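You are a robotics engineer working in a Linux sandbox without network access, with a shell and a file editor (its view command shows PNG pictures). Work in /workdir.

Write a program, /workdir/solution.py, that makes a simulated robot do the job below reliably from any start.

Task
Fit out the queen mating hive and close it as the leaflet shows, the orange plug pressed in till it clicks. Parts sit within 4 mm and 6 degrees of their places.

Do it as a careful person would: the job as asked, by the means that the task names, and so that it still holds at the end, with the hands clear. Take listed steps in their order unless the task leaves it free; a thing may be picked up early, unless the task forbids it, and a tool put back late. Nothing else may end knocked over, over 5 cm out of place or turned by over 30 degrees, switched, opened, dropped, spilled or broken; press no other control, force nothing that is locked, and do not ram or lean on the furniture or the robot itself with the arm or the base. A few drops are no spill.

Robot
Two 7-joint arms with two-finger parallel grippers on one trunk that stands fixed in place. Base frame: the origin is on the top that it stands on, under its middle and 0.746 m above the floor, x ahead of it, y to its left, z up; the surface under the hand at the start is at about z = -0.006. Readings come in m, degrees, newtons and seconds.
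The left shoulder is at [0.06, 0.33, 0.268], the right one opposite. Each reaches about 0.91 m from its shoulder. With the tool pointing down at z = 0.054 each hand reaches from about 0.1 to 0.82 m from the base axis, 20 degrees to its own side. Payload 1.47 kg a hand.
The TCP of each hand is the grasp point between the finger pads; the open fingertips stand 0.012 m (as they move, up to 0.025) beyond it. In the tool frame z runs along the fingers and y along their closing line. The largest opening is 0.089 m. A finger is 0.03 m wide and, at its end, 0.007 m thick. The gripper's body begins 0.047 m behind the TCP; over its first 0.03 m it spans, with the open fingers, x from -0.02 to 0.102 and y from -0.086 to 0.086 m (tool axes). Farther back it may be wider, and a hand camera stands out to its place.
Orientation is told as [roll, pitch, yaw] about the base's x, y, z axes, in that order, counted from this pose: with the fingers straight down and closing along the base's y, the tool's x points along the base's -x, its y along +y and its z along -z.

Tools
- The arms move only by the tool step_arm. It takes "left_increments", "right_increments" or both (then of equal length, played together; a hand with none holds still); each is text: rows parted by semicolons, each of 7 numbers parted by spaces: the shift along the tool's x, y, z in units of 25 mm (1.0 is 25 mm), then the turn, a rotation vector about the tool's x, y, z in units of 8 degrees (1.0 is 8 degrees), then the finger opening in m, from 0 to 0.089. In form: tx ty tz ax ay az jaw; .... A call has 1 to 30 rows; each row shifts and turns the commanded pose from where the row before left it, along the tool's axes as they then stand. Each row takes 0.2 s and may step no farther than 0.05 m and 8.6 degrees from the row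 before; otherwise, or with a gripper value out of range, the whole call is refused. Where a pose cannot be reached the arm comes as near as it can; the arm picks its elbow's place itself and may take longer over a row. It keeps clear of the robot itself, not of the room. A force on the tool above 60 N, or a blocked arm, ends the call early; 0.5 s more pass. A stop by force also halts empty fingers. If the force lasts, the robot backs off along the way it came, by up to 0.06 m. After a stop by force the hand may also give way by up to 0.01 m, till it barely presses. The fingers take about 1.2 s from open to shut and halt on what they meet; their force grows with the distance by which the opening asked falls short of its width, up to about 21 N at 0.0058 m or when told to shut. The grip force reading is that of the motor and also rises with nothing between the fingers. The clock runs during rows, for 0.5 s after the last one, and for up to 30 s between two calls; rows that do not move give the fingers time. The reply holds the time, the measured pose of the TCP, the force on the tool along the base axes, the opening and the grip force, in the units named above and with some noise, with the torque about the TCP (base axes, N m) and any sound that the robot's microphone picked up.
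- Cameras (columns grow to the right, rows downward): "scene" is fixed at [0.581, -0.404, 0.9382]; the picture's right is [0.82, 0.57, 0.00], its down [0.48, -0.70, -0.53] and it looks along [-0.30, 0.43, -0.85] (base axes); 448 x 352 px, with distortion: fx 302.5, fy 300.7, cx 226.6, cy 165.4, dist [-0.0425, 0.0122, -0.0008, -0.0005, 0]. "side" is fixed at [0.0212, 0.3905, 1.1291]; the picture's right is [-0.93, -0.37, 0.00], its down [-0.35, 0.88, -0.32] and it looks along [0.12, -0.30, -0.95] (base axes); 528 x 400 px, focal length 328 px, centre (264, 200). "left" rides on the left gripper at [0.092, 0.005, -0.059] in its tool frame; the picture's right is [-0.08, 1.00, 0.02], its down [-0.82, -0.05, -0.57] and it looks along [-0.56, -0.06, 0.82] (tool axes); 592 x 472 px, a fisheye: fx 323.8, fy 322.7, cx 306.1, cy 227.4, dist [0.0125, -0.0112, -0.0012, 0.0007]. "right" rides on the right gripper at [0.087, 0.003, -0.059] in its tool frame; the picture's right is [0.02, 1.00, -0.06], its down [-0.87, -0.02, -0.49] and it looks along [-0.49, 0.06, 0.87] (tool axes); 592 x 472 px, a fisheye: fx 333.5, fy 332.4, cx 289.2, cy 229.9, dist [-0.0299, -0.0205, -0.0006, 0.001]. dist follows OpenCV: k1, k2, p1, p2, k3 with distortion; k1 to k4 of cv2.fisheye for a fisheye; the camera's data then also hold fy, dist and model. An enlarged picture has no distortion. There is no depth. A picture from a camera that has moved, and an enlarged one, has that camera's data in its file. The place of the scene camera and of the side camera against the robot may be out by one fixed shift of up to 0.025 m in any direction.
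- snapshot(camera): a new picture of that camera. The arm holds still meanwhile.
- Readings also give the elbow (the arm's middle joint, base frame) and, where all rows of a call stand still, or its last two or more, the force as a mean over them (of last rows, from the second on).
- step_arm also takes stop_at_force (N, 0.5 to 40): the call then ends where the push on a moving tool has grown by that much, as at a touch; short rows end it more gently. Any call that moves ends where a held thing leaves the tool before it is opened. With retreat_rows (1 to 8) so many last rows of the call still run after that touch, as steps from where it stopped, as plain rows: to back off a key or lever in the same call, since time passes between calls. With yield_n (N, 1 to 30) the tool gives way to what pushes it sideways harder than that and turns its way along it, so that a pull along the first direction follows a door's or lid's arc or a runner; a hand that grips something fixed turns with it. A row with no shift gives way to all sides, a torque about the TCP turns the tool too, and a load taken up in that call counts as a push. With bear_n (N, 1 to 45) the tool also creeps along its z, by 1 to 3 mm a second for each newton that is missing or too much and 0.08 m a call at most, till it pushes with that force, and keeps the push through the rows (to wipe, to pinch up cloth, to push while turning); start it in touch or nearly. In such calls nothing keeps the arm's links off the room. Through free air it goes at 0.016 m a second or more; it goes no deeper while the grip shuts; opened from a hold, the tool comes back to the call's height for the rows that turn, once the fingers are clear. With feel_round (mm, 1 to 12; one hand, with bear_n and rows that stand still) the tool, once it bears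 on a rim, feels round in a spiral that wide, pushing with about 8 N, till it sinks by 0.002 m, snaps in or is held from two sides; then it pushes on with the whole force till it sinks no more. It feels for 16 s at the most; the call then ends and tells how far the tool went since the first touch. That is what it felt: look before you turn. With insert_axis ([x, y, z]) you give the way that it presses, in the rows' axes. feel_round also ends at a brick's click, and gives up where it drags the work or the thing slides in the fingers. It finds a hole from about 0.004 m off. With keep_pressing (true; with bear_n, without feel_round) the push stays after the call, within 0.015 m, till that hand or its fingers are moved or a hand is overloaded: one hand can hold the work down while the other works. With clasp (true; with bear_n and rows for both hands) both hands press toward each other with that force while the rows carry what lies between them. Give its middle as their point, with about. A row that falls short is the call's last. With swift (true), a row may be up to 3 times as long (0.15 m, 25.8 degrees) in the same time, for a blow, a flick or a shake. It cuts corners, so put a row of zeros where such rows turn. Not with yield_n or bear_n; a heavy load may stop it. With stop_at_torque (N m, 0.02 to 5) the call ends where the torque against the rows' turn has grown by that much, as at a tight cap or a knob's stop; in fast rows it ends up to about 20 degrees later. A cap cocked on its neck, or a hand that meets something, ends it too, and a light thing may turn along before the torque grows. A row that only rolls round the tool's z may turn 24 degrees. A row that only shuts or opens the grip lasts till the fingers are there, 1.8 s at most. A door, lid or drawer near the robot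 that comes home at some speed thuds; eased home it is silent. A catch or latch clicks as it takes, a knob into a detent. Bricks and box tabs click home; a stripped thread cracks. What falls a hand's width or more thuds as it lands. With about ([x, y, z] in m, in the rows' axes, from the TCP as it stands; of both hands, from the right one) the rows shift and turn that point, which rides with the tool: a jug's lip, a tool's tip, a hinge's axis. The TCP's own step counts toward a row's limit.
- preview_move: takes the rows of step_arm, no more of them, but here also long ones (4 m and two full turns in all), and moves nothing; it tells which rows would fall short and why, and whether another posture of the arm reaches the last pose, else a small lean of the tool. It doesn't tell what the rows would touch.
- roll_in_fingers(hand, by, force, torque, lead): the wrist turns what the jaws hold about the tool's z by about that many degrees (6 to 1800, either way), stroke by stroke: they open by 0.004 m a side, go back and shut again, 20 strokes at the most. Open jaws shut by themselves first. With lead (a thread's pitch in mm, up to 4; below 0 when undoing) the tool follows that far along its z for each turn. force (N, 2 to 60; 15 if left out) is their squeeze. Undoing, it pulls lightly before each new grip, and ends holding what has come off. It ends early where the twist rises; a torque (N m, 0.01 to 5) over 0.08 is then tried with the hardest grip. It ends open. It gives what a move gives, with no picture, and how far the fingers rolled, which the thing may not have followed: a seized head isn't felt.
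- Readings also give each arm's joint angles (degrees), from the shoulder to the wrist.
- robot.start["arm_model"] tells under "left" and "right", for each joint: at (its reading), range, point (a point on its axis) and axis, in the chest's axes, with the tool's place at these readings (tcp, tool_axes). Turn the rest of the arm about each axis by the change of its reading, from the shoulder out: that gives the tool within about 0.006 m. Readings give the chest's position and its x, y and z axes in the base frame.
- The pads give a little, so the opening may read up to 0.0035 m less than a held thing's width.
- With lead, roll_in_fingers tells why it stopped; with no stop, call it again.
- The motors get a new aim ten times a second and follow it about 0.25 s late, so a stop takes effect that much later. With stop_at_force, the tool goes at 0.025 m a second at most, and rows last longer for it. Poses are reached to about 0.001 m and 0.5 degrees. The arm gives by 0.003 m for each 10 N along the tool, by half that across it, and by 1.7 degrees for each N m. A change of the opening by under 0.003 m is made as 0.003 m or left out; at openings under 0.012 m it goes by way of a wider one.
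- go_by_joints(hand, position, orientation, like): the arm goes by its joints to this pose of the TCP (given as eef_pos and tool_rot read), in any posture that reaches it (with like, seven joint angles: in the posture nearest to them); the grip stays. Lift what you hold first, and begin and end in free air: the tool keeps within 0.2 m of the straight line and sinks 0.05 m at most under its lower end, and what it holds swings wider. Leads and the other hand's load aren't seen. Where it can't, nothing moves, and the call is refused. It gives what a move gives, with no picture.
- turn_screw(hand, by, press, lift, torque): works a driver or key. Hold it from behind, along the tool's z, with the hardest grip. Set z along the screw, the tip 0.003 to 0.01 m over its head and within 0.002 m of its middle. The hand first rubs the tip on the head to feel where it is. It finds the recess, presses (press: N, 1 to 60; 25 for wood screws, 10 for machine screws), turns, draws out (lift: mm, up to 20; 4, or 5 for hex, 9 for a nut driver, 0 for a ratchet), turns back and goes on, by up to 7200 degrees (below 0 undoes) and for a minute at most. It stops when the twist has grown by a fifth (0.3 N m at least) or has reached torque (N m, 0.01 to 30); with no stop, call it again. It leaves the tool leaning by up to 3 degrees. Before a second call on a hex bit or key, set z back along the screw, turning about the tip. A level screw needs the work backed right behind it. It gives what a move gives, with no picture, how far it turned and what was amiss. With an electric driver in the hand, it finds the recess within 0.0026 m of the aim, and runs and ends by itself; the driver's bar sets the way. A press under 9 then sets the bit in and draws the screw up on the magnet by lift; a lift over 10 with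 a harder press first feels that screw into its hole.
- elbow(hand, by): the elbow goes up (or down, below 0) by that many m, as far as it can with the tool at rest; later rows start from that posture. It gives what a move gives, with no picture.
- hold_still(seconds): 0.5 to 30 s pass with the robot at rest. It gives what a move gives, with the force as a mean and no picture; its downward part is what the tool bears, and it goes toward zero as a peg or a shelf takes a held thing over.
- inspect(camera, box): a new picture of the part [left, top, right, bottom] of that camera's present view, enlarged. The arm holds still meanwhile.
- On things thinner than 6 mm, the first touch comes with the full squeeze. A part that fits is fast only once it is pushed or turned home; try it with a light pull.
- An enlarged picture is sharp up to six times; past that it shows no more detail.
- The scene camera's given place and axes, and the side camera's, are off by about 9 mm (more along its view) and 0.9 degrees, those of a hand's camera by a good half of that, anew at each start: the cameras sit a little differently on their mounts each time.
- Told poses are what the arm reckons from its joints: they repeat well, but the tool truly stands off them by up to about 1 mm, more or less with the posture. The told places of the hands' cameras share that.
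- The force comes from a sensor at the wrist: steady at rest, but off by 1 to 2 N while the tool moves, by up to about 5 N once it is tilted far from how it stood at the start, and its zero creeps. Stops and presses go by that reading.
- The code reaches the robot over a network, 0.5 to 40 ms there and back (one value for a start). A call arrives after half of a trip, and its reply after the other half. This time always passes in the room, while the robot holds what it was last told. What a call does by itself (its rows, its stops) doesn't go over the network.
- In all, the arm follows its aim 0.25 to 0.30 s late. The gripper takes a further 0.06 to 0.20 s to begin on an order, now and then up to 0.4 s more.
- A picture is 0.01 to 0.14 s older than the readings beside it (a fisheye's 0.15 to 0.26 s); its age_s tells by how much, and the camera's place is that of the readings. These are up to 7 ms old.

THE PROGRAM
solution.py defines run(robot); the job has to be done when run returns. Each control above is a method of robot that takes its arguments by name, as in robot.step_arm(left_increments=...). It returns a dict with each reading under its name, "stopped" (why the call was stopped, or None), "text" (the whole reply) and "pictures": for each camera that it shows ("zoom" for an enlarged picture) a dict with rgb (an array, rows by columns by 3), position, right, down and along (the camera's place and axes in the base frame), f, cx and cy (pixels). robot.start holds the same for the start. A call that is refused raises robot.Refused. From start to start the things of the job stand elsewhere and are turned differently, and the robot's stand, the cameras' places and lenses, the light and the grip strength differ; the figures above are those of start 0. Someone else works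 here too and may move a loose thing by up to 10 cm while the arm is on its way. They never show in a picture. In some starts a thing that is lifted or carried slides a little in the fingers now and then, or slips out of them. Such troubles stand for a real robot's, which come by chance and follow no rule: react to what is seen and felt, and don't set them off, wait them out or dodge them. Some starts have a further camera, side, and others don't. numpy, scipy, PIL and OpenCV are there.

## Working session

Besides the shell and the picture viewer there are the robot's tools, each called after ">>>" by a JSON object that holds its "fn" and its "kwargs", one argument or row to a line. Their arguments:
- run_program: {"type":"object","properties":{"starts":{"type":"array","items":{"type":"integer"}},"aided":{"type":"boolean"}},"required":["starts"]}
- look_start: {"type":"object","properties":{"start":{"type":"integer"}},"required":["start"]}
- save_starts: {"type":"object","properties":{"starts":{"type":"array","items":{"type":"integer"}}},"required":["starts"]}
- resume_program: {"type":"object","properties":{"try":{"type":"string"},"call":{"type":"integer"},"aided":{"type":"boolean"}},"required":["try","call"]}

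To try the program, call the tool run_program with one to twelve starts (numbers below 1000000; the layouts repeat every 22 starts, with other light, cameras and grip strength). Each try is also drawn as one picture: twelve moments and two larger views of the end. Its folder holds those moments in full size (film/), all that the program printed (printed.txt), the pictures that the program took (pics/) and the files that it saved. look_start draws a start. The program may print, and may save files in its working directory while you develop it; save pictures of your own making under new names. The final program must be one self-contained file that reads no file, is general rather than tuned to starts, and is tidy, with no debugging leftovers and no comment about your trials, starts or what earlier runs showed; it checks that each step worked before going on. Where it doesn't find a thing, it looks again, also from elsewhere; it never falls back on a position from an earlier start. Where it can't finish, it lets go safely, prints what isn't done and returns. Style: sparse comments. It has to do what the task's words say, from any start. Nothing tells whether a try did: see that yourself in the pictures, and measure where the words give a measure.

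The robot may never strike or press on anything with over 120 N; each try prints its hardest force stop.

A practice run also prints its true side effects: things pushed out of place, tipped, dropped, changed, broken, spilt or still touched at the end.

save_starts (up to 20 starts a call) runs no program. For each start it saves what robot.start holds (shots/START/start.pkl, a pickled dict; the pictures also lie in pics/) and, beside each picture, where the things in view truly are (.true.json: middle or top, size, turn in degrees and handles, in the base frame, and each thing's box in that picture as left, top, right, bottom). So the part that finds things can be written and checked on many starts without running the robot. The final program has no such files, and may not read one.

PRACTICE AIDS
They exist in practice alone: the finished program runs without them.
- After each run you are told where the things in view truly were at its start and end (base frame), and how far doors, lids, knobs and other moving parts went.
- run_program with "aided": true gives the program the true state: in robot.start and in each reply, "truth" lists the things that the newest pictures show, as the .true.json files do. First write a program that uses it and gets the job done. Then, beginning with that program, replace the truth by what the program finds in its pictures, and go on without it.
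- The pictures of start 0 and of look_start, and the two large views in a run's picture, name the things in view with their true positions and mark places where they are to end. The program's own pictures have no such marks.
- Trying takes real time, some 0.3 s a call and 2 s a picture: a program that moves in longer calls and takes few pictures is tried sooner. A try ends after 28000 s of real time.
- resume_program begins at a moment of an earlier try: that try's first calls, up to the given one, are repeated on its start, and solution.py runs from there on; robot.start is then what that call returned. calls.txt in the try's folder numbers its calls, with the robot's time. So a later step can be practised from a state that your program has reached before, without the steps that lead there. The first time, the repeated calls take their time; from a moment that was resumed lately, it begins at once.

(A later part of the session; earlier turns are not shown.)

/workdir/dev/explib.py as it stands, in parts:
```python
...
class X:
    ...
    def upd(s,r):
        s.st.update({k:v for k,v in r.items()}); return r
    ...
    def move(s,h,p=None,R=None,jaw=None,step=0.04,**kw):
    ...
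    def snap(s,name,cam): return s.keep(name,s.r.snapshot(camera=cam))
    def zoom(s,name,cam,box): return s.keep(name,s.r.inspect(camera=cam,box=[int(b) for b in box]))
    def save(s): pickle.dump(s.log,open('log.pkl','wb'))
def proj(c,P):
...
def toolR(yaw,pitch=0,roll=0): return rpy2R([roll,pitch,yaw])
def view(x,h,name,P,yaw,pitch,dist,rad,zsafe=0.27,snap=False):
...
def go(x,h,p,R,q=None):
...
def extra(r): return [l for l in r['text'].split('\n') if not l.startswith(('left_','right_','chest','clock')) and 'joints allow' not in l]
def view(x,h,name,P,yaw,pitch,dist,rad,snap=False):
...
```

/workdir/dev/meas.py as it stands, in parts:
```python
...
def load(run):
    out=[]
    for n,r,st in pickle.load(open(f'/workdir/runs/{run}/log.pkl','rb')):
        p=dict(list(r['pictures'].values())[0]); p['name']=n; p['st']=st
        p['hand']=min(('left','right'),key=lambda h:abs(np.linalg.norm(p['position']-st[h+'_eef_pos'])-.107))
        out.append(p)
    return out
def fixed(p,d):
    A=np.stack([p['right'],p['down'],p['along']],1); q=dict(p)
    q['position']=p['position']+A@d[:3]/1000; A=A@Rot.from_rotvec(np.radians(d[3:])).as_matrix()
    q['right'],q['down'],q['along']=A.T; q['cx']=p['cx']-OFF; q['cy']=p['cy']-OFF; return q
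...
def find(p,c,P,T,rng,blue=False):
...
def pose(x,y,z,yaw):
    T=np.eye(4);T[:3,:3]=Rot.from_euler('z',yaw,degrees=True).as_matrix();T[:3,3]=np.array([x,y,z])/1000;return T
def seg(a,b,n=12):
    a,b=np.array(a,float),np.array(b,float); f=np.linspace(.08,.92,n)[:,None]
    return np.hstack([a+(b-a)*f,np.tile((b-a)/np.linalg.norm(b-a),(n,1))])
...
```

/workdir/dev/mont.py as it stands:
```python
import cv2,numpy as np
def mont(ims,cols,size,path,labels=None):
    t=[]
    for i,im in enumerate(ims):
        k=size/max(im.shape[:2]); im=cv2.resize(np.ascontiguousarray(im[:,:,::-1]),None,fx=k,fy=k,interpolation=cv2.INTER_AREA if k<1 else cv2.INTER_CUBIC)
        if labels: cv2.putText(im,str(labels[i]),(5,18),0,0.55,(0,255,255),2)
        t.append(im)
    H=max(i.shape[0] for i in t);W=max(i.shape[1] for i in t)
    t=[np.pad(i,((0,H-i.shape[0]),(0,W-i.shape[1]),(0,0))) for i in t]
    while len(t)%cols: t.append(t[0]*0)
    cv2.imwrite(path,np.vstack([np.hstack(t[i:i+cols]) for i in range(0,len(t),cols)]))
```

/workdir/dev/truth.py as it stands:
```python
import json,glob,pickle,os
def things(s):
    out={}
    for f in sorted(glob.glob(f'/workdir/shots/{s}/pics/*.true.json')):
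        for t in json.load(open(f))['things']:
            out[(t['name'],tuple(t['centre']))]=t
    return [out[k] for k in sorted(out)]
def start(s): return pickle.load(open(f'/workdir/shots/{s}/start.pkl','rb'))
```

View /workdir/view/c.jpg

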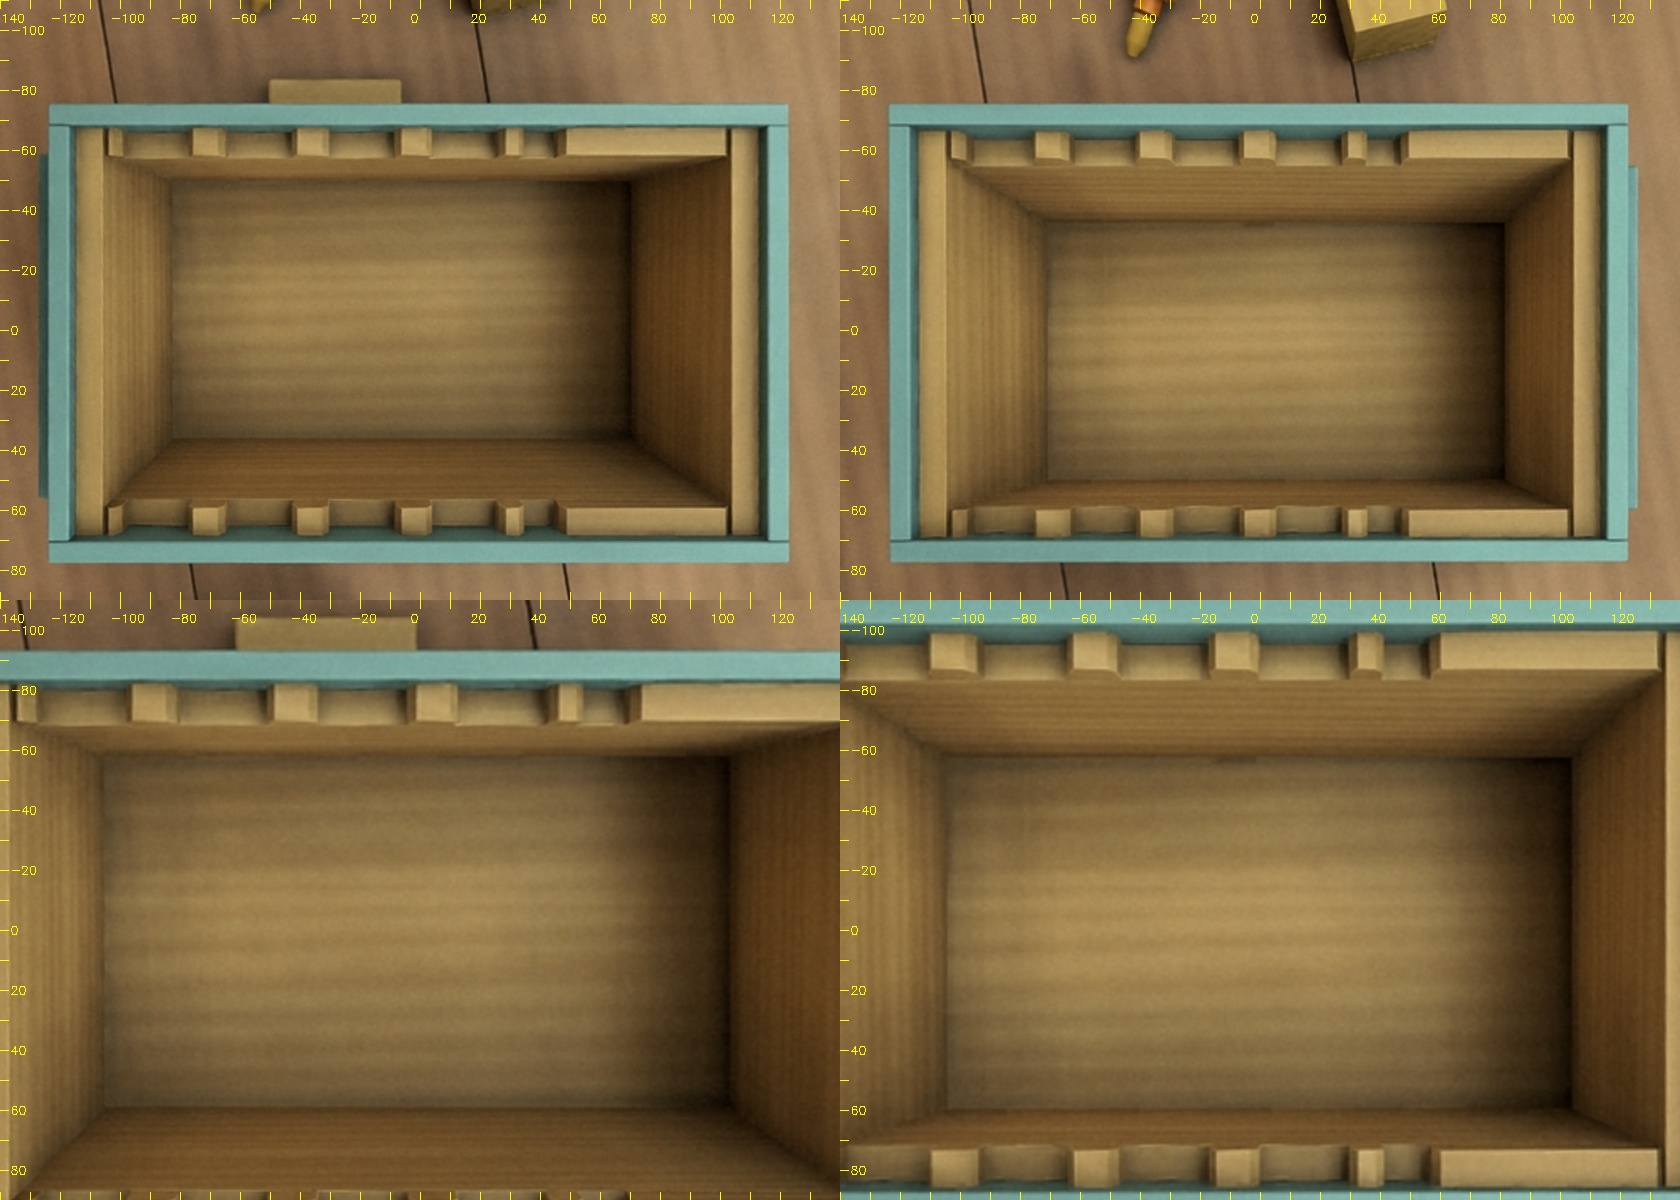

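```bash
cd /workdir/dev; cat >> meas.py <<'E'
def inside(B,P):
    return ((P[:,None]>B[None,:,0:6:2])&(P[:,None]<B[None,:,1:6:2])).all(2)
def samples(B,step=4):
    out=[]
    for i,b in enumerate(B):
        for a in range(3):
            n=max(2,int((b[2*a+1]-b[2*a])/step))
            for s1 in(0,1):
                for s2 in(0,1):
                    f=np.zeros((n,3));f[:,a]=(np.arange(n)+.5)/n;f[:,(a+1)%3]=s1;f[:,(a+2)%3]=s2
                    out.append(np.hstack([np.full((n,1),i),np.full((n,1),a),f]))
    S=np.vstack(out);P=spts(B,S);I=np.eye(3);a=S[:,1].astype(int)
    m=np.stack([(inside(B,P+.3*(u*I[(a+1)%3]+v*I[(a+2)%3]))*B[:,6]).max(1) for u,v in((1,1),(1,-1),(-1,-1),(-1,1))],1)
    flat=((m[:,0]==m[:,1])&(m[:,2]==m[:,3]))|((m[:,0]==m[:,3])&(m[:,1]==m[:,2]))
    return S[~flat&(m==0).any(1)]
def spts(B,S):
    b=B[S[:,0].astype(int)];return b[:,0:6:2]+(b[:,1:6:2]-b[:,0:6:2])*S[:,2:]
def hidden(B,TU,eye,P):
    d=P-eye;d[np.abs(d)<1e-9]=1e-9;h=np.zeros(len(P),bool)
    if len(B):
        t0=(B[None,:,0:6:2]+.15-eye)/d[:,None];t1=(B[None,:,1:6:2]-.15-eye)/d[:,None]
        lo=np.minimum(t0,t1).max(2);hi=np.maximum(t0,t1).min(2);h|=((lo<hi)&(lo<1)&(hi>0)).any(1)
    for x,y,pr in TU:
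        for (r0,z0),(r1,z1) in zip(pr[:-1],pr[1:]):
            r=min(r0,r1)-.2
            if abs(z1-z0)<.5 or r<=0: continue
            e=eye[:2]-[x,y];a=(d[:,:2]**2).sum(1);b=d[:,:2]@e;D=b*b-a*(e@e-r*r);q=np.sqrt(np.maximum(D,0))
            ta,tb=(z0+.15-eye[2])/d[:,2],(z1-.15-eye[2])/d[:,2]
            lo=np.maximum((-b-q)/a,np.minimum(ta,tb));hi=np.minimum((-b+q)/a,np.maximum(ta,tb));h|=(D>0)&(lo<hi)&(lo<1)
    return h
def tpts(TU,eye):
    out=[np.zeros((0,7))];ph=np.linspace(0,2*np.pi,32,endpoint=False)
    for x,y,pr in TU:
        pr=np.array(pr,float);e=eye-[x,y,0];dd=np.hypot(e[0],e[1]);pc=np.arctan2(e[1],e[0])
        N=np.diff(pr,axis=0)[:,::-1]*[1,-1];N/=np.linalg.norm(N,axis=1)[:,None]
        for k in range(1,len(pr)-1):
            r,z=pr[k];fa=[n[0]*(dd*np.cos(ph-pc)-r)+n[1]*(e[2]-z)>0 for n in N[k-1:k+1]]
            ok=(fa[0]!=fa[1])|((N[k-1]@N[k]<.3)&fa[0])
            out.append(np.stack([x+r*np.cos(ph),y+r*np.sin(ph),z+0*ph,-np.sin(ph),np.cos(ph),0*ph,ok],1))
        for k,n in enumerate(N):
            if abs(n[0])<.2: continue
            c=(pr[k,0]-n[1]*(e[2]-pr[k,1])/n[0])/dd
            for sg in(1,-1):
                a=pc+sg*np.arccos(np.clip(c,-1,1));E=seg(*[(x+r*np.cos(a),y+r*np.sin(a),z) for r,z in pr[k:k+2]],n=6 if n[0]>.9 else 1)
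                out.append(np.hstack([E,np.full((len(E),1),abs(c)<1 and n[0]>0)]))
    return np.vstack(out)
def shapefit(V,cal,build,dims,fixed_dims,P0,s,rngs=(6,4,3,2,1.5,1,1,.8),pv=(0.7,0.1),pfree=(1,1,0,0,0,1),pw=0.3):
    names=list(dims);nd=len(names);nv=len(V)
    x=np.concatenate([[dims[n] for n in names],np.zeros(6),np.zeros(6*nv)]);x0=x.copy()
    def parts(x):
        B,TU=build(**dict(zip(names,x[:nd])),**fixed_dims);B=np.array([list(b)+[1]*(7-len(b)) for b in B],float).reshape(-1,7)
        T=P0.copy();T[:3,3]+=x[nd:nd+3]/1000;T[:3,:3]=Rot.from_rotvec(np.radians(x[nd+3:nd+6])).as_matrix()@T[:3,:3]
        return B,TU,T
    def cam(i,x): return fixed(V[i],cal[V[i]['hand']]+x[nd+6+6*i:nd+12+6*i])
    def pts(B,TU,T,S,c):
        eye=(c['position']-T[:3,3])@T[:3,:3]*1000/s;E=tpts(TU,eye)
        if len(B): E=np.vstack([np.hstack([spts(B,S),np.eye(3)[S[:,1].astype(int)],np.ones((len(S),1))]),E])
        return eye,E,E[:,:3]*s/1000@T[:3,:3].T+T[:3,3]
    for rng in rngs:
        B,TU,T=parts(x);S=samples(B) if len(B) else None;M=[]
        for i,p in enumerate(V):
            c=cam(i,x);eye,E,W=pts(B,TU,T,S,c);k=np.median((W-c['position'])@c['along'])*1000/p['f']
            u,n,ok=find(p,c,W,E[:,3:6]@T[:3,:3].T,max(2,int(rng/k)))
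            vis=(E[:,6]>0)&~hidden(B,TU,eye,E[:,:3]);M.append((u,n,ok&vis,k,vis))
        def res(x,only=None):
            B,TU,T=parts(x);o=[]
            for i,(u,n,ok,k,_) in enumerate(M):
                if only is not None and i!=only: o.append(base[i]);continue
                c=cam(i,x);o.append(((proj(c,pts(B,TU,T,S,c)[2][ok])-u[ok])*n[ok]).sum(1)*k)
            return o
        base=res(x);r=np.concatenate(base)
        J=np.stack([(np.concatenate(res(x+1e-2*np.eye(len(x))[j],None if j<nd+6 else (j-nd-6)//6))-r)/1e-2 for j in range(len(x))],1)
        pr=np.concatenate([np.full(nd,pw*rng**2),[1e-4 if f else 1e5 for f in pfree],np.tile(np.repeat(1/np.array(pv)**2,3),nv)*rng**2]);d=0*x
        for it in range(8):
            w=1/(1+((r+J@d)/(rng*.25))**2)**2
            d=-np.linalg.solve(J.T@(J*w[:,None])+np.diag(pr),J.T@(w*r)+pr*(x-x0))
        x=x+d
    B,TU,T=parts(x)
    print({n:round(float(v),2) for n,v in zip(names,x)},'pose',T[:3,3]*1000,Rot.from_matrix(T[:3,:3]).as_euler('xyz',degrees=True),'res',np.median(np.abs(r))*1.5)
    print('view corr rms',x[nd+6:].reshape(-1,6).std(0),'mean',x[nd+6:].reshape(-1,6).mean(0))
    ims=[]
    for i,p in enumerate(V):
        c=cam(i,x);im=cv2.resize(p['rgb'],None,fx=2,fy=2,interpolation=cv2.INTER_CUBIC)
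        for q in proj(c,pts(B,TU,T,S,c)[2][M[i][4]]): cv2.circle(im,tuple(np.round(np.clip(q,-1e4,1e4)*2+.5).astype(int).tolist()),1,(255,0,255),-1)
        ims.append(im)
    return ims,[cam(i,x) for i in range(nv)],T
def sym(b):  return [b,(-b[1],-b[0],*b[2:])]
def symy(b): return [b,(b[0],b[1],-b[3],-b[2],*b[4:])]
x=pickle.load(open('/workdir/dev/cal0.pkl','rb'));CAL={'right':x[8:14],'left':x[14:20]}
E
cat > m_box.py <<'E'
from meas import *
V=[p for p in load('006_start0') if p['name'].startswith('box') and 'model' not in p]
def build(X,Y,xi,yi,cx,cy,fl,le,sp,ew,b0,b1,bz,hy,h0,h1,a0,a1,p,c0,c1,e0,e1,f0,f1,H,HX,BY):
    B=[(-X,X,-Y,Y,0,fl)]+sym((xi,X,-Y,Y,fl,H,2))+symy((-xi,xi,yi,Y,fl,H,2))+sym((cx,xi,-yi,yi,fl,ew))+symy((-cx,cx,cy,yi,fl,le))+sym((X,HX,-hy,hy,h0,h1,2))+[(b0,b1,BY,-Y,0,bz)]
    for u,v in [(a0,a1),(c0-p,c1-p),(c0,c1),(c0+p,c1+p),(e0,e1),(f0,f1)]: B+=symy((u,v,cy,yi,le,sp))
    return B,[]
dims=dict(X=119.5,Y=74,xi=112.5,yi=67,cx=103.5,cy=58,fl=8,le=104,sp=112,ew=116,b0=-61,b1=-1,bz=7,hy=60,h0=75,h1=87,a0=-103,a1=-99,p=34,c0=-42,c1=-31,e0=26,e1=33,f0=47,f1=103,HX=130.5,BY=-103,H=124)
ims,C,T=shapefit(V,CAL,build,dims,{},pose(349.1,30.6,-6,-174.3),1.0167,rngs=(3,3,2,2,1.5,1.5,1,1,.8,.8),pfree=(1,1,1,0,0,1))
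mont([ims[i] for i in(1,9,10,11)],2,850,'../view/c.jpg')
pickle.dump((C,T),open('/tmp/boxfit.pkl','wb'))
E
time python m_box.py
```

```text
{'X': 119.17, 'Y': 73.93, 'xi': 112.33, 'yi': 66.99, 'cx': 103.27, 'cy': 57.85, 'fl': 8.72, 'le': 104.94, 'sp': 115.32, 'ew': 115.07, 'b0': -60.41, 'b1': -0.24, 'bz': 6.32, 'hy': 59.98, 'h0': 75.0, 'h1': 86.65, 'a0': -103.18, 'a1': -97.96, 'p': 34.22, 'c0': -41.22, 'c1': -29.45, 'e0': 27.08, 'e1': 33.4, 'f0': 47.09, 'f1': 103.27, 'HX': 129.3, 'BY': -104.05, 'H': 121.08} pose [349.18  30.49  -2.5 ] [  -0.     -0.   -174.29] res 0.1437492706263872
view corr rms [0.33 0.35 0.38 0.06 0.05 0.03] mean [ 0.15 -0.34 -0.08 -0.05 -0.01 -0.  ]
real	0m3.945s
user	0m5.299s
sys	0m0.244s
```

View /workdir/view/c.jpg

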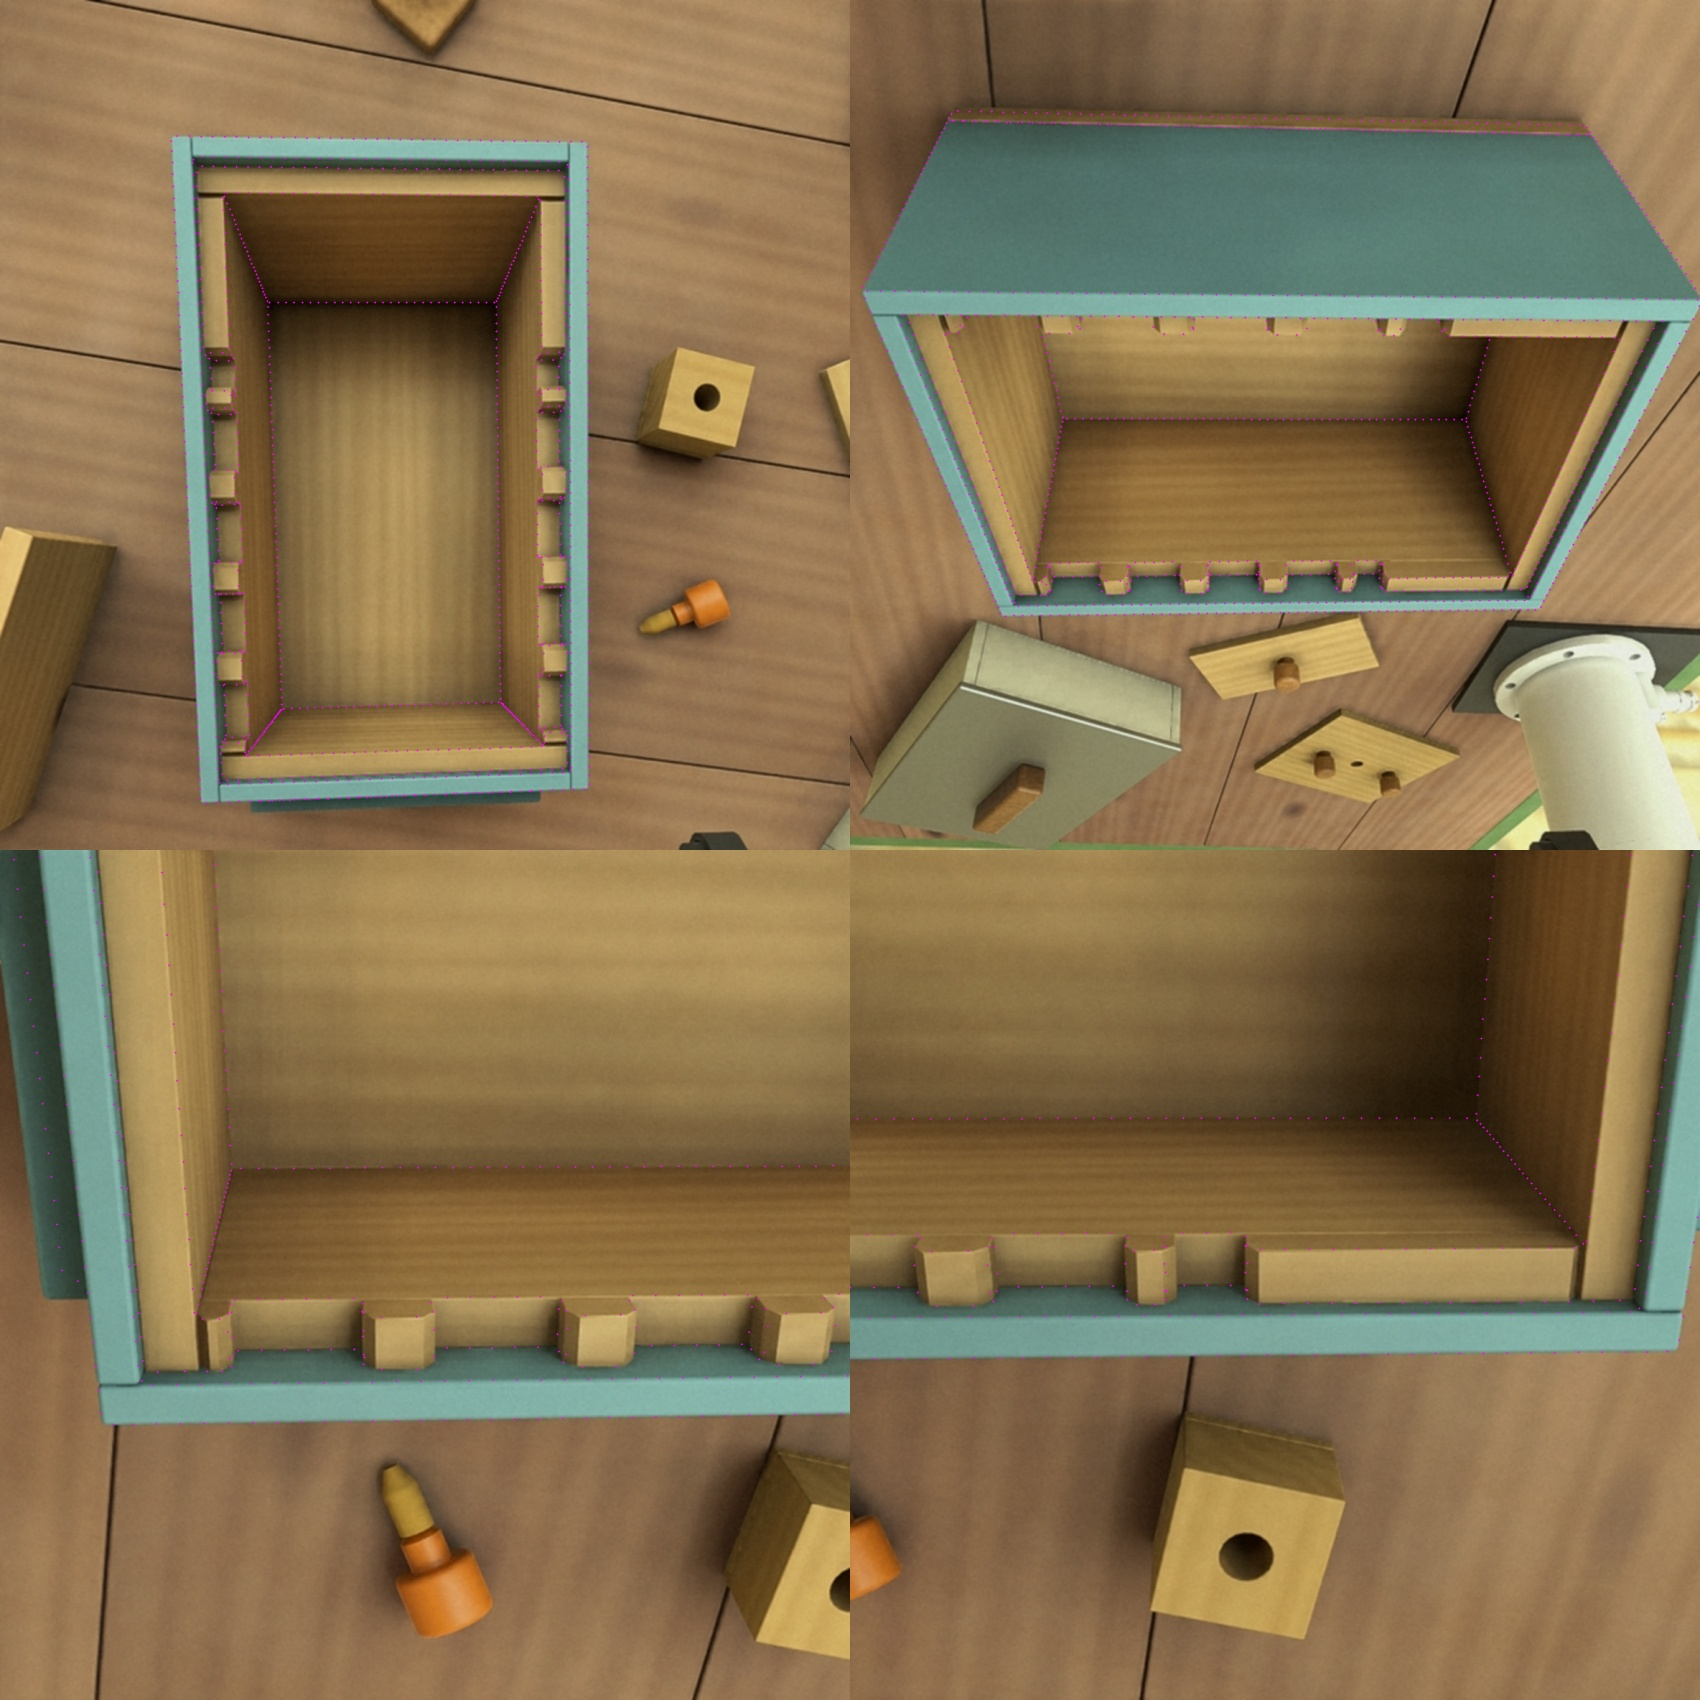

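```bash
cd /workdir/dev; sed -i 's/^dims=dict(X=119.5.*/dims=dict(X=119.2,Y=74,xi=112.3,yi=67,cx=103.3,cy=58,fl=11.5,le=108,sp=118,ew=118,b0=-61,b1=-1,bz=9,hy=60,h0=86,h1=96,a0=-103,a1=-98,p=34.2,c0=-41.2,c1=-29.5,e0=27,e1=33.4,f0=47,f1=103.3,BY=-103)/; s/dims,{},/dims,dict(H=124,HX=130.5),/' m_box.py; python m_box.py
cat > m_parts.py <<'E'
from meas import *
A=load('005_start0');Bv=load('006_start0');s=1.0167
sel=lambda L,n:[p for p in L if p['name'].startswith(n) and 'model' not in p]
out=[]
def feeder(X,Y,xi,yi,d,dz,H):
    return [(-X,X,-Y,Y,0,3)]+sym((xi,X,-Y,Y,3,H))+symy((-xi,xi,yi,Y,3,H))+[(-xi,xi,-d,d,3,dz)],[]
ims,C,T=shapefit(sel(Bv,'feeder'),CAL,feeder,dict(X=25.5,Y=55,xi=23,yi=52.5,d=4,dz=103),dict(H=103),pose(21,-202,-6,87),s,pfree=(1,1,1,0,0,1),rngs=(2,1.5,1,1,.8,.6));out+=ims[2:3]
def flo(X,h,r,H): return [(-X,X,-X,X,0,h)],[(0,0,[(r,h),(r,H),(0,H)])]
ims,C,T=shapefit(sel(Bv,'float')+A[27:28],CAL,flo,dict(X=20,h=8,r=6),dict(H=96),pose(234,-270,-6,162),s,pfree=(1,1,1,0,0,1),rngs=(2,1.5,1,1,.8,.6));out+=ims[1:2]
knob=lambda x,y,h,r,k0,H:(x,y,[(6,h),(6,k0),(r-2,k0),(r,k0+2),(r,H-2),(r-.6,H-.6),(r-2,H),(0,H)])
def lid(X,Y,h,r,k0,H,kx,ky): return [(-X,X,-Y,Y,0,h)],[knob(kx,ky,h,r,k0,H)]
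ims,C,T=shapefit(sel(A,'narrow'),CAL,lid,dict(X=34,Y=65.5,h=6,r=9,k0=14,H=30,kx=0,ky=0),{},pose(301,321,-6,116),s,pfree=(1,1,1,0,0,1),rngs=(3,2,1.5,1,1,.8,.6));out+=ims[0:1]
def crown(X,Y,h,r,k0,H,k1,k2,hx,hr): return [(-X,X,-Y,Y,0,h)],[knob(k1,0,h,r,k0,H),knob(k2,0,h,r,k0,H),(hx,0,[(hr,h-.1),(hr,h+.01),(0,h+.01)])]
for sg in(1,-1):
    ims,C,T=shapefit(A[56:58],CAL,crown,dict(r=9,k0=14,H=30,k1=-44*sg,k2=40*sg,hx=-2*sg,hr=6),dict(X=75.5,Y=65.5,h=6),pose(204,497,-6,151),s,pfree=(1,1,1,0,0,1),rngs=(4,3,3,2,2,1.5,1,1,.8,.6),pw=.02);out+=ims[0:1]
def roof(X,Y,x2,y2,h,hx,hy,H): return [(-x2,x2,-y2,y2,0,h-2),(-X,X,-Y,Y,h-2,h,2),(-hx,hx,-hy,hy,h,H,3)],[]
ims,C,T=shapefit(sel(A,'hive roof'),CAL,roof,dict(x2=129.5,y2=84.5,h=62,hx=45,hy=9,H=82),dict(X=130.5,Y=85.5),pose(518,447,-6,-120),s,pfree=(1,1,0,0,0,1),rngs=(6,5,4,3,2,1.5,1,1,.8,.6),pw=.02);out+=ims[2:3]
def plug(r,h0,rn,n0,rc,c0,rt,H): return [],[(0,0,[(0,0),(rt,0),(rc,c0),(rc,n0),(rn,n0),(rn,h0),(r-1.5,h0),(r,h0+1.5),(r,H-1.5),(r-1.5,H),(0,H)])]
T0=np.eye(4);a=np.radians(103);t=np.radians(75);ax=np.array([np.cos(a)*np.sin(t),np.sin(a)*np.sin(t),np.cos(t)]);T0[:3,:3]=Rot.align_vectors([ax],[[0,0,1]])[0].as_matrix();T0[:3,3]=np.array([.394,.194,.003])-ax*.0229
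ims,C,T=shapefit(sel(A,'orange'),CAL,plug,dict(r=11,h0=27,rn=6,n0=19,rc=4.5,c0=6,rt=2),dict(H=45),T0,s,pfree=(1,1,1,1,1,1),rngs=(3,2,2,1.5,1,1,.8,.6,.4,.3),pw=1);out+=ims[1:3]
def block(X,H,hr): return [(-X,X,-X,X,0,H)],[(0,0,[(hr,H-.1),(hr,H+.01),(0,H+.01)])]
ims,C,T=shapefit(sel(A,'plug b'),CAL,block,dict(X=20,hr=7),dict(H=36),pose(285,185,-6,-98),s,pfree=(1,1,1,0,0,1),rngs=(3,2,1.5,1,1,.8,.6));out+=ims[:1]
mont(out,3,560,'../view/c.jpg')
E
sed -i 's/,1,(255,0,255),-1)/,2,(255,0,255),-1)/' meas.py; python m_parts.py
```

```text
{'X': 119.12, 'Y': 73.9, 'xi': 112.28, 'yi': 66.96, 'cx': 103.22, 'cy': 57.82, 'fl': 11.79, 'le': 107.9, 'sp': 118.26, 'ew': 118.01, 'b0': -60.37, 'b1': -0.33, 'bz': 9.21, 'hy': 60.63, 'h0': 86.0, 'h1': 93.56, 'a0': -103.13, 'a1': -97.88, 'p': 34.2, 'c0': -41.2, 'c1': -29.43, 'e0': 27.09, 'e1': 35.18, 'f0': 47.06, 'f1': 103.3, 'BY': -104.0} pose [349.19  30.49  -5.34] [  -0.     -0.   -174.29] res 0.1427563127008052
view corr rms [0.34 0.36 0.38 0.06 0.05 0.03] mean [ 0.15 -0.33 -0.07 -0.05 -0.01 -0.  ]
{'X': 25.18, 'Y': 55.41, 'xi': 22.3, 'yi': 52.49, 'd': 3.96, 'dz': 102.82} pose [  20.45 -202.27   -6.37] [ 0.   -0.   87.35] res 0.11730125522692453
view corr rms [0.05 0.08 0.22 0.01 0.02 0.01] mean [-0.09  0.03 -0.02 -0.    0.    0.01]
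{'X': 19.91, 'h': 7.58, 'r': 5.85} pose [ 234.03 -269.97   -4.83] [ -0.    -0.   162.56] res 0.14192637862201754
view corr rms [0.31 0.04 0.02 0.   0.04 0.01] mean [ 0.01  0.   -0.   -0.    0.    0.  ]
{'X': 34.4, 'Y': 66.26, 'h': 6.44, 'r': 9.79, 'k0': 14.02, 'H': 28.82, 'kx': 0.09, 'ky': 0.52} pose [302.01 321.41  -7.47] [ -0.    -0.   116.46] res 0.12401986166940902
view corr rms [0.15 0.21 0.15 0.02 0.01 0.01] mean [-0.23 -0.15 -0.03  0.01 -0.01  0.  ]
{'r': 9.61, 'k0': 11.11, 'H': 28.29, 'k1': -42.43, 'k2': 41.76, 'hx': -0.28, 'hr': 5.83} pose [205.33 499.6   -5.51] [ -0.    -0.   151.22] res 0.19606046667357668
view corr rms [0.17 0.17 0.01 0.02 0.   0.03] mean [ 0.1   0.09  0.16 -0.02  0.02  0.02]
{'r': 9.61, 'k0': 11.1, 'H': 28.27, 'k1': 41.85, 'k2': -42.33, 'hx': -0.2, 'hr': 5.82} pose [205.45 499.55  -5.45] [ -0.    -0.   151.25] res 0.19993954033895442
view corr rms [0.18 0.18 0.02 0.02 0.01 0.03] mean [ 0.12  0.1   0.16 -0.02  0.02  0.02]
{'x2': 128.76, 'y2': 83.89, 'h': 58.19, 'hx': 48.58, 'hy': 10.37, 'H': 78.94} pose [518.95 447.92  -6.  ] [   0.      0.   -119.75] res 0.31610729049706054
view corr rms [0.13 0.19 0.13 0.01 0.03 0.02] mean [ 0.09 -0.2  -0.04  0.03  0.01  0.01]
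{'r': 10.96, 'h0': 27.91, 'rn': 5.64, 'n0': 19.81, 'rc': 4.83, 'c0': 5.94, 'rt': 2.1} pose [406.62 174.03  -3.24] [-74.8  -16.46  24.39] res 0.09004209086286914
view corr rms [0.12 0.06 0.06 0.01 0.01 0.01] mean [-0.25 -0.02 -0.02  0.   -0.02 -0.  ]
{'X': 20.15, 'hr': 6.6} pose [285.88 184.29  -7.  ] [  0.    -0.   -97.96] res 0.08765673095039772
view corr rms [0.   0.07 0.1  0.01 0.   0.  ] mean [-0.21 -0.01 -0.   -0.   -0.02 -0.  ]
```

View /workdir/view/c.jpg

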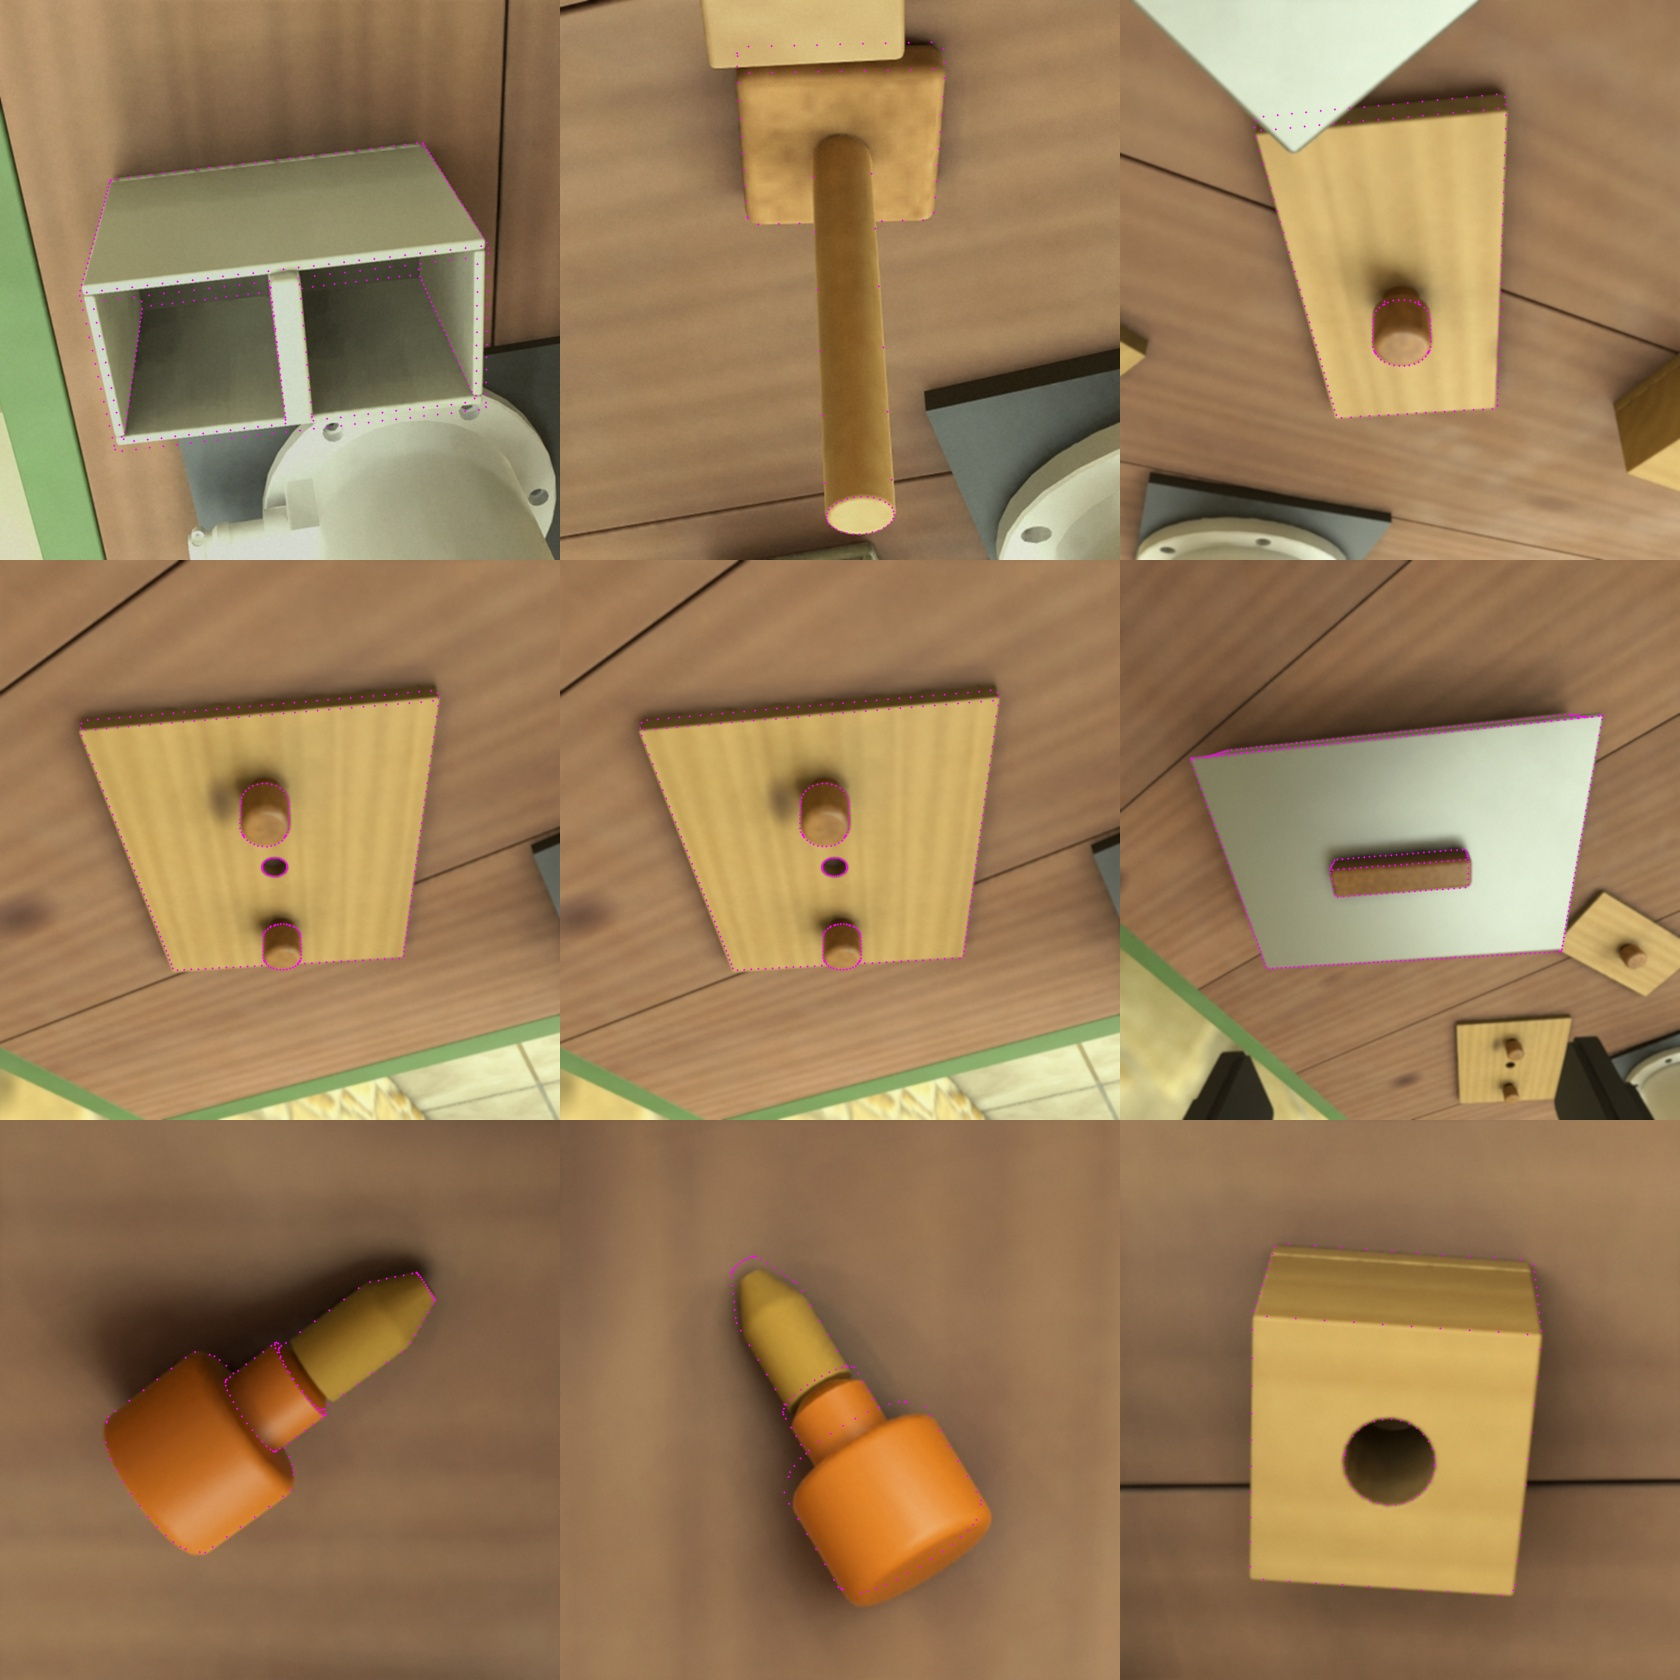

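```bash
cd /workdir
cat dev/explib.py > solution.py; cat >> solution.py <<'E'
def run(robot):
    np.set_printoptions(suppress=True,linewidth=200)
    x=X(robot); x.yaw={}
    def raw(h,rows,**kw):
        p=x.pose(h)[0]; r=x.upd(robot.step_arm(**{h+'_increments':rows},**kw))
        print('raw',rows[:40],kw,np.round((x.pose(h)[0]-p)*1000,1),r[h+'_tool_rot'],r[h+'_contact_force'],r[h+'_wrist_torque'],r[h+'_finger_gap'],r[h+'_grip_force'],r['clock'],r['stopped'],extra(r))
    go(x,'left',[0.25,0.55,0.35],toolR(180))
    go(x,'right',[0.30,-0.1,0.30],toolR(180))
    for rows in ['0 0 0 0 0 0 0.089']*2+['0.01 0 0 0 0 0 0.089']*4+['-0.01 0 0 0 0 0 0.089']*4+['0 0.02 0 0 0 0 0.089']*2+['0 -0.02 0 0 0 0 0.089']*3+['0 0 0.02 0 0 0 0.089']*2+['0 0 -0.02 0 0 0 0.089']*2+['0 0 0 0 0 0.03 0.089']*3+['0 0 0 0 0 -0.03 0.089']*3+['0 0 1 0 0 0 0.089','0 0 0 0 0 0 0.089','0 0 -1 0 0 0 0.089','0 0 0 0 0 0 0.089']: raw('right',rows)
    raw('right','0 0 1 0 0 0 0.089',stop_at_force=2)
    x.snap('open','right')
    raw('right','0 0 0 0 0 0 0.02'); x.jaw['right']=0.02
    x.snap('g20','right')
    def sideviews(name,yaws,dz,rad):
        for yaw in yaws:
            go(x,'right',[0.30,-0.1,0.30],toolR(yaw))
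            view(x,'left',name,[0.30,-0.1,0.30+dz],270,-60,0.36,rad)
    sideviews('grip',(180,270,225),0.06,0.11)
    sideviews('grip',(270,),0.01,0.06)
    for name,P,w in (('frame',[0.417,-0.265],0.02),('excl',[0.443,-0.173],0.01)):
        x.move('right',jaw=w+0.016)
        go(x,'right',P+[0.22],toolR(164)); x.snap(name+'above','right')
        x.move('right',P+[0.15],toolR(164)); x.snap(name+'near','right')
        x.move('right',P+[0.106+0.008],toolR(164),stop_at_force=5)
        raw('right','0 0 0 0 0 0 0'); x.jaw['right']=0; raw('right','0 0 0 0 0 0 0')
        x.snap(name+'gripped','right')
        x.move('right',P+[0.25],toolR(164)); raw('right','0 0 0 0 0 0 0;0 0 0 0 0 0 0;0 0 0 0 0 0 0')
        x.snap(name+'held','right'); x.zoom(name+'held','right',[100,0,500,400])
        sideviews(name,(180,225,270),-0.045,0.075)
        go(x,'right',P+[0.25],toolR(164))
        r=x.move('right',P+[0.106],toolR(164),stop_at_force=4); print(r['text'])
        raw('right','0 0 0 0 0 0 0');raw('right','0 0 0 0 0 0 %.3f'%(w+0.016));x.jaw['right']=w+0.016
        x.move('right',P+[0.2],toolR(164))
    x.save()
E
```

```text
(no output)
```

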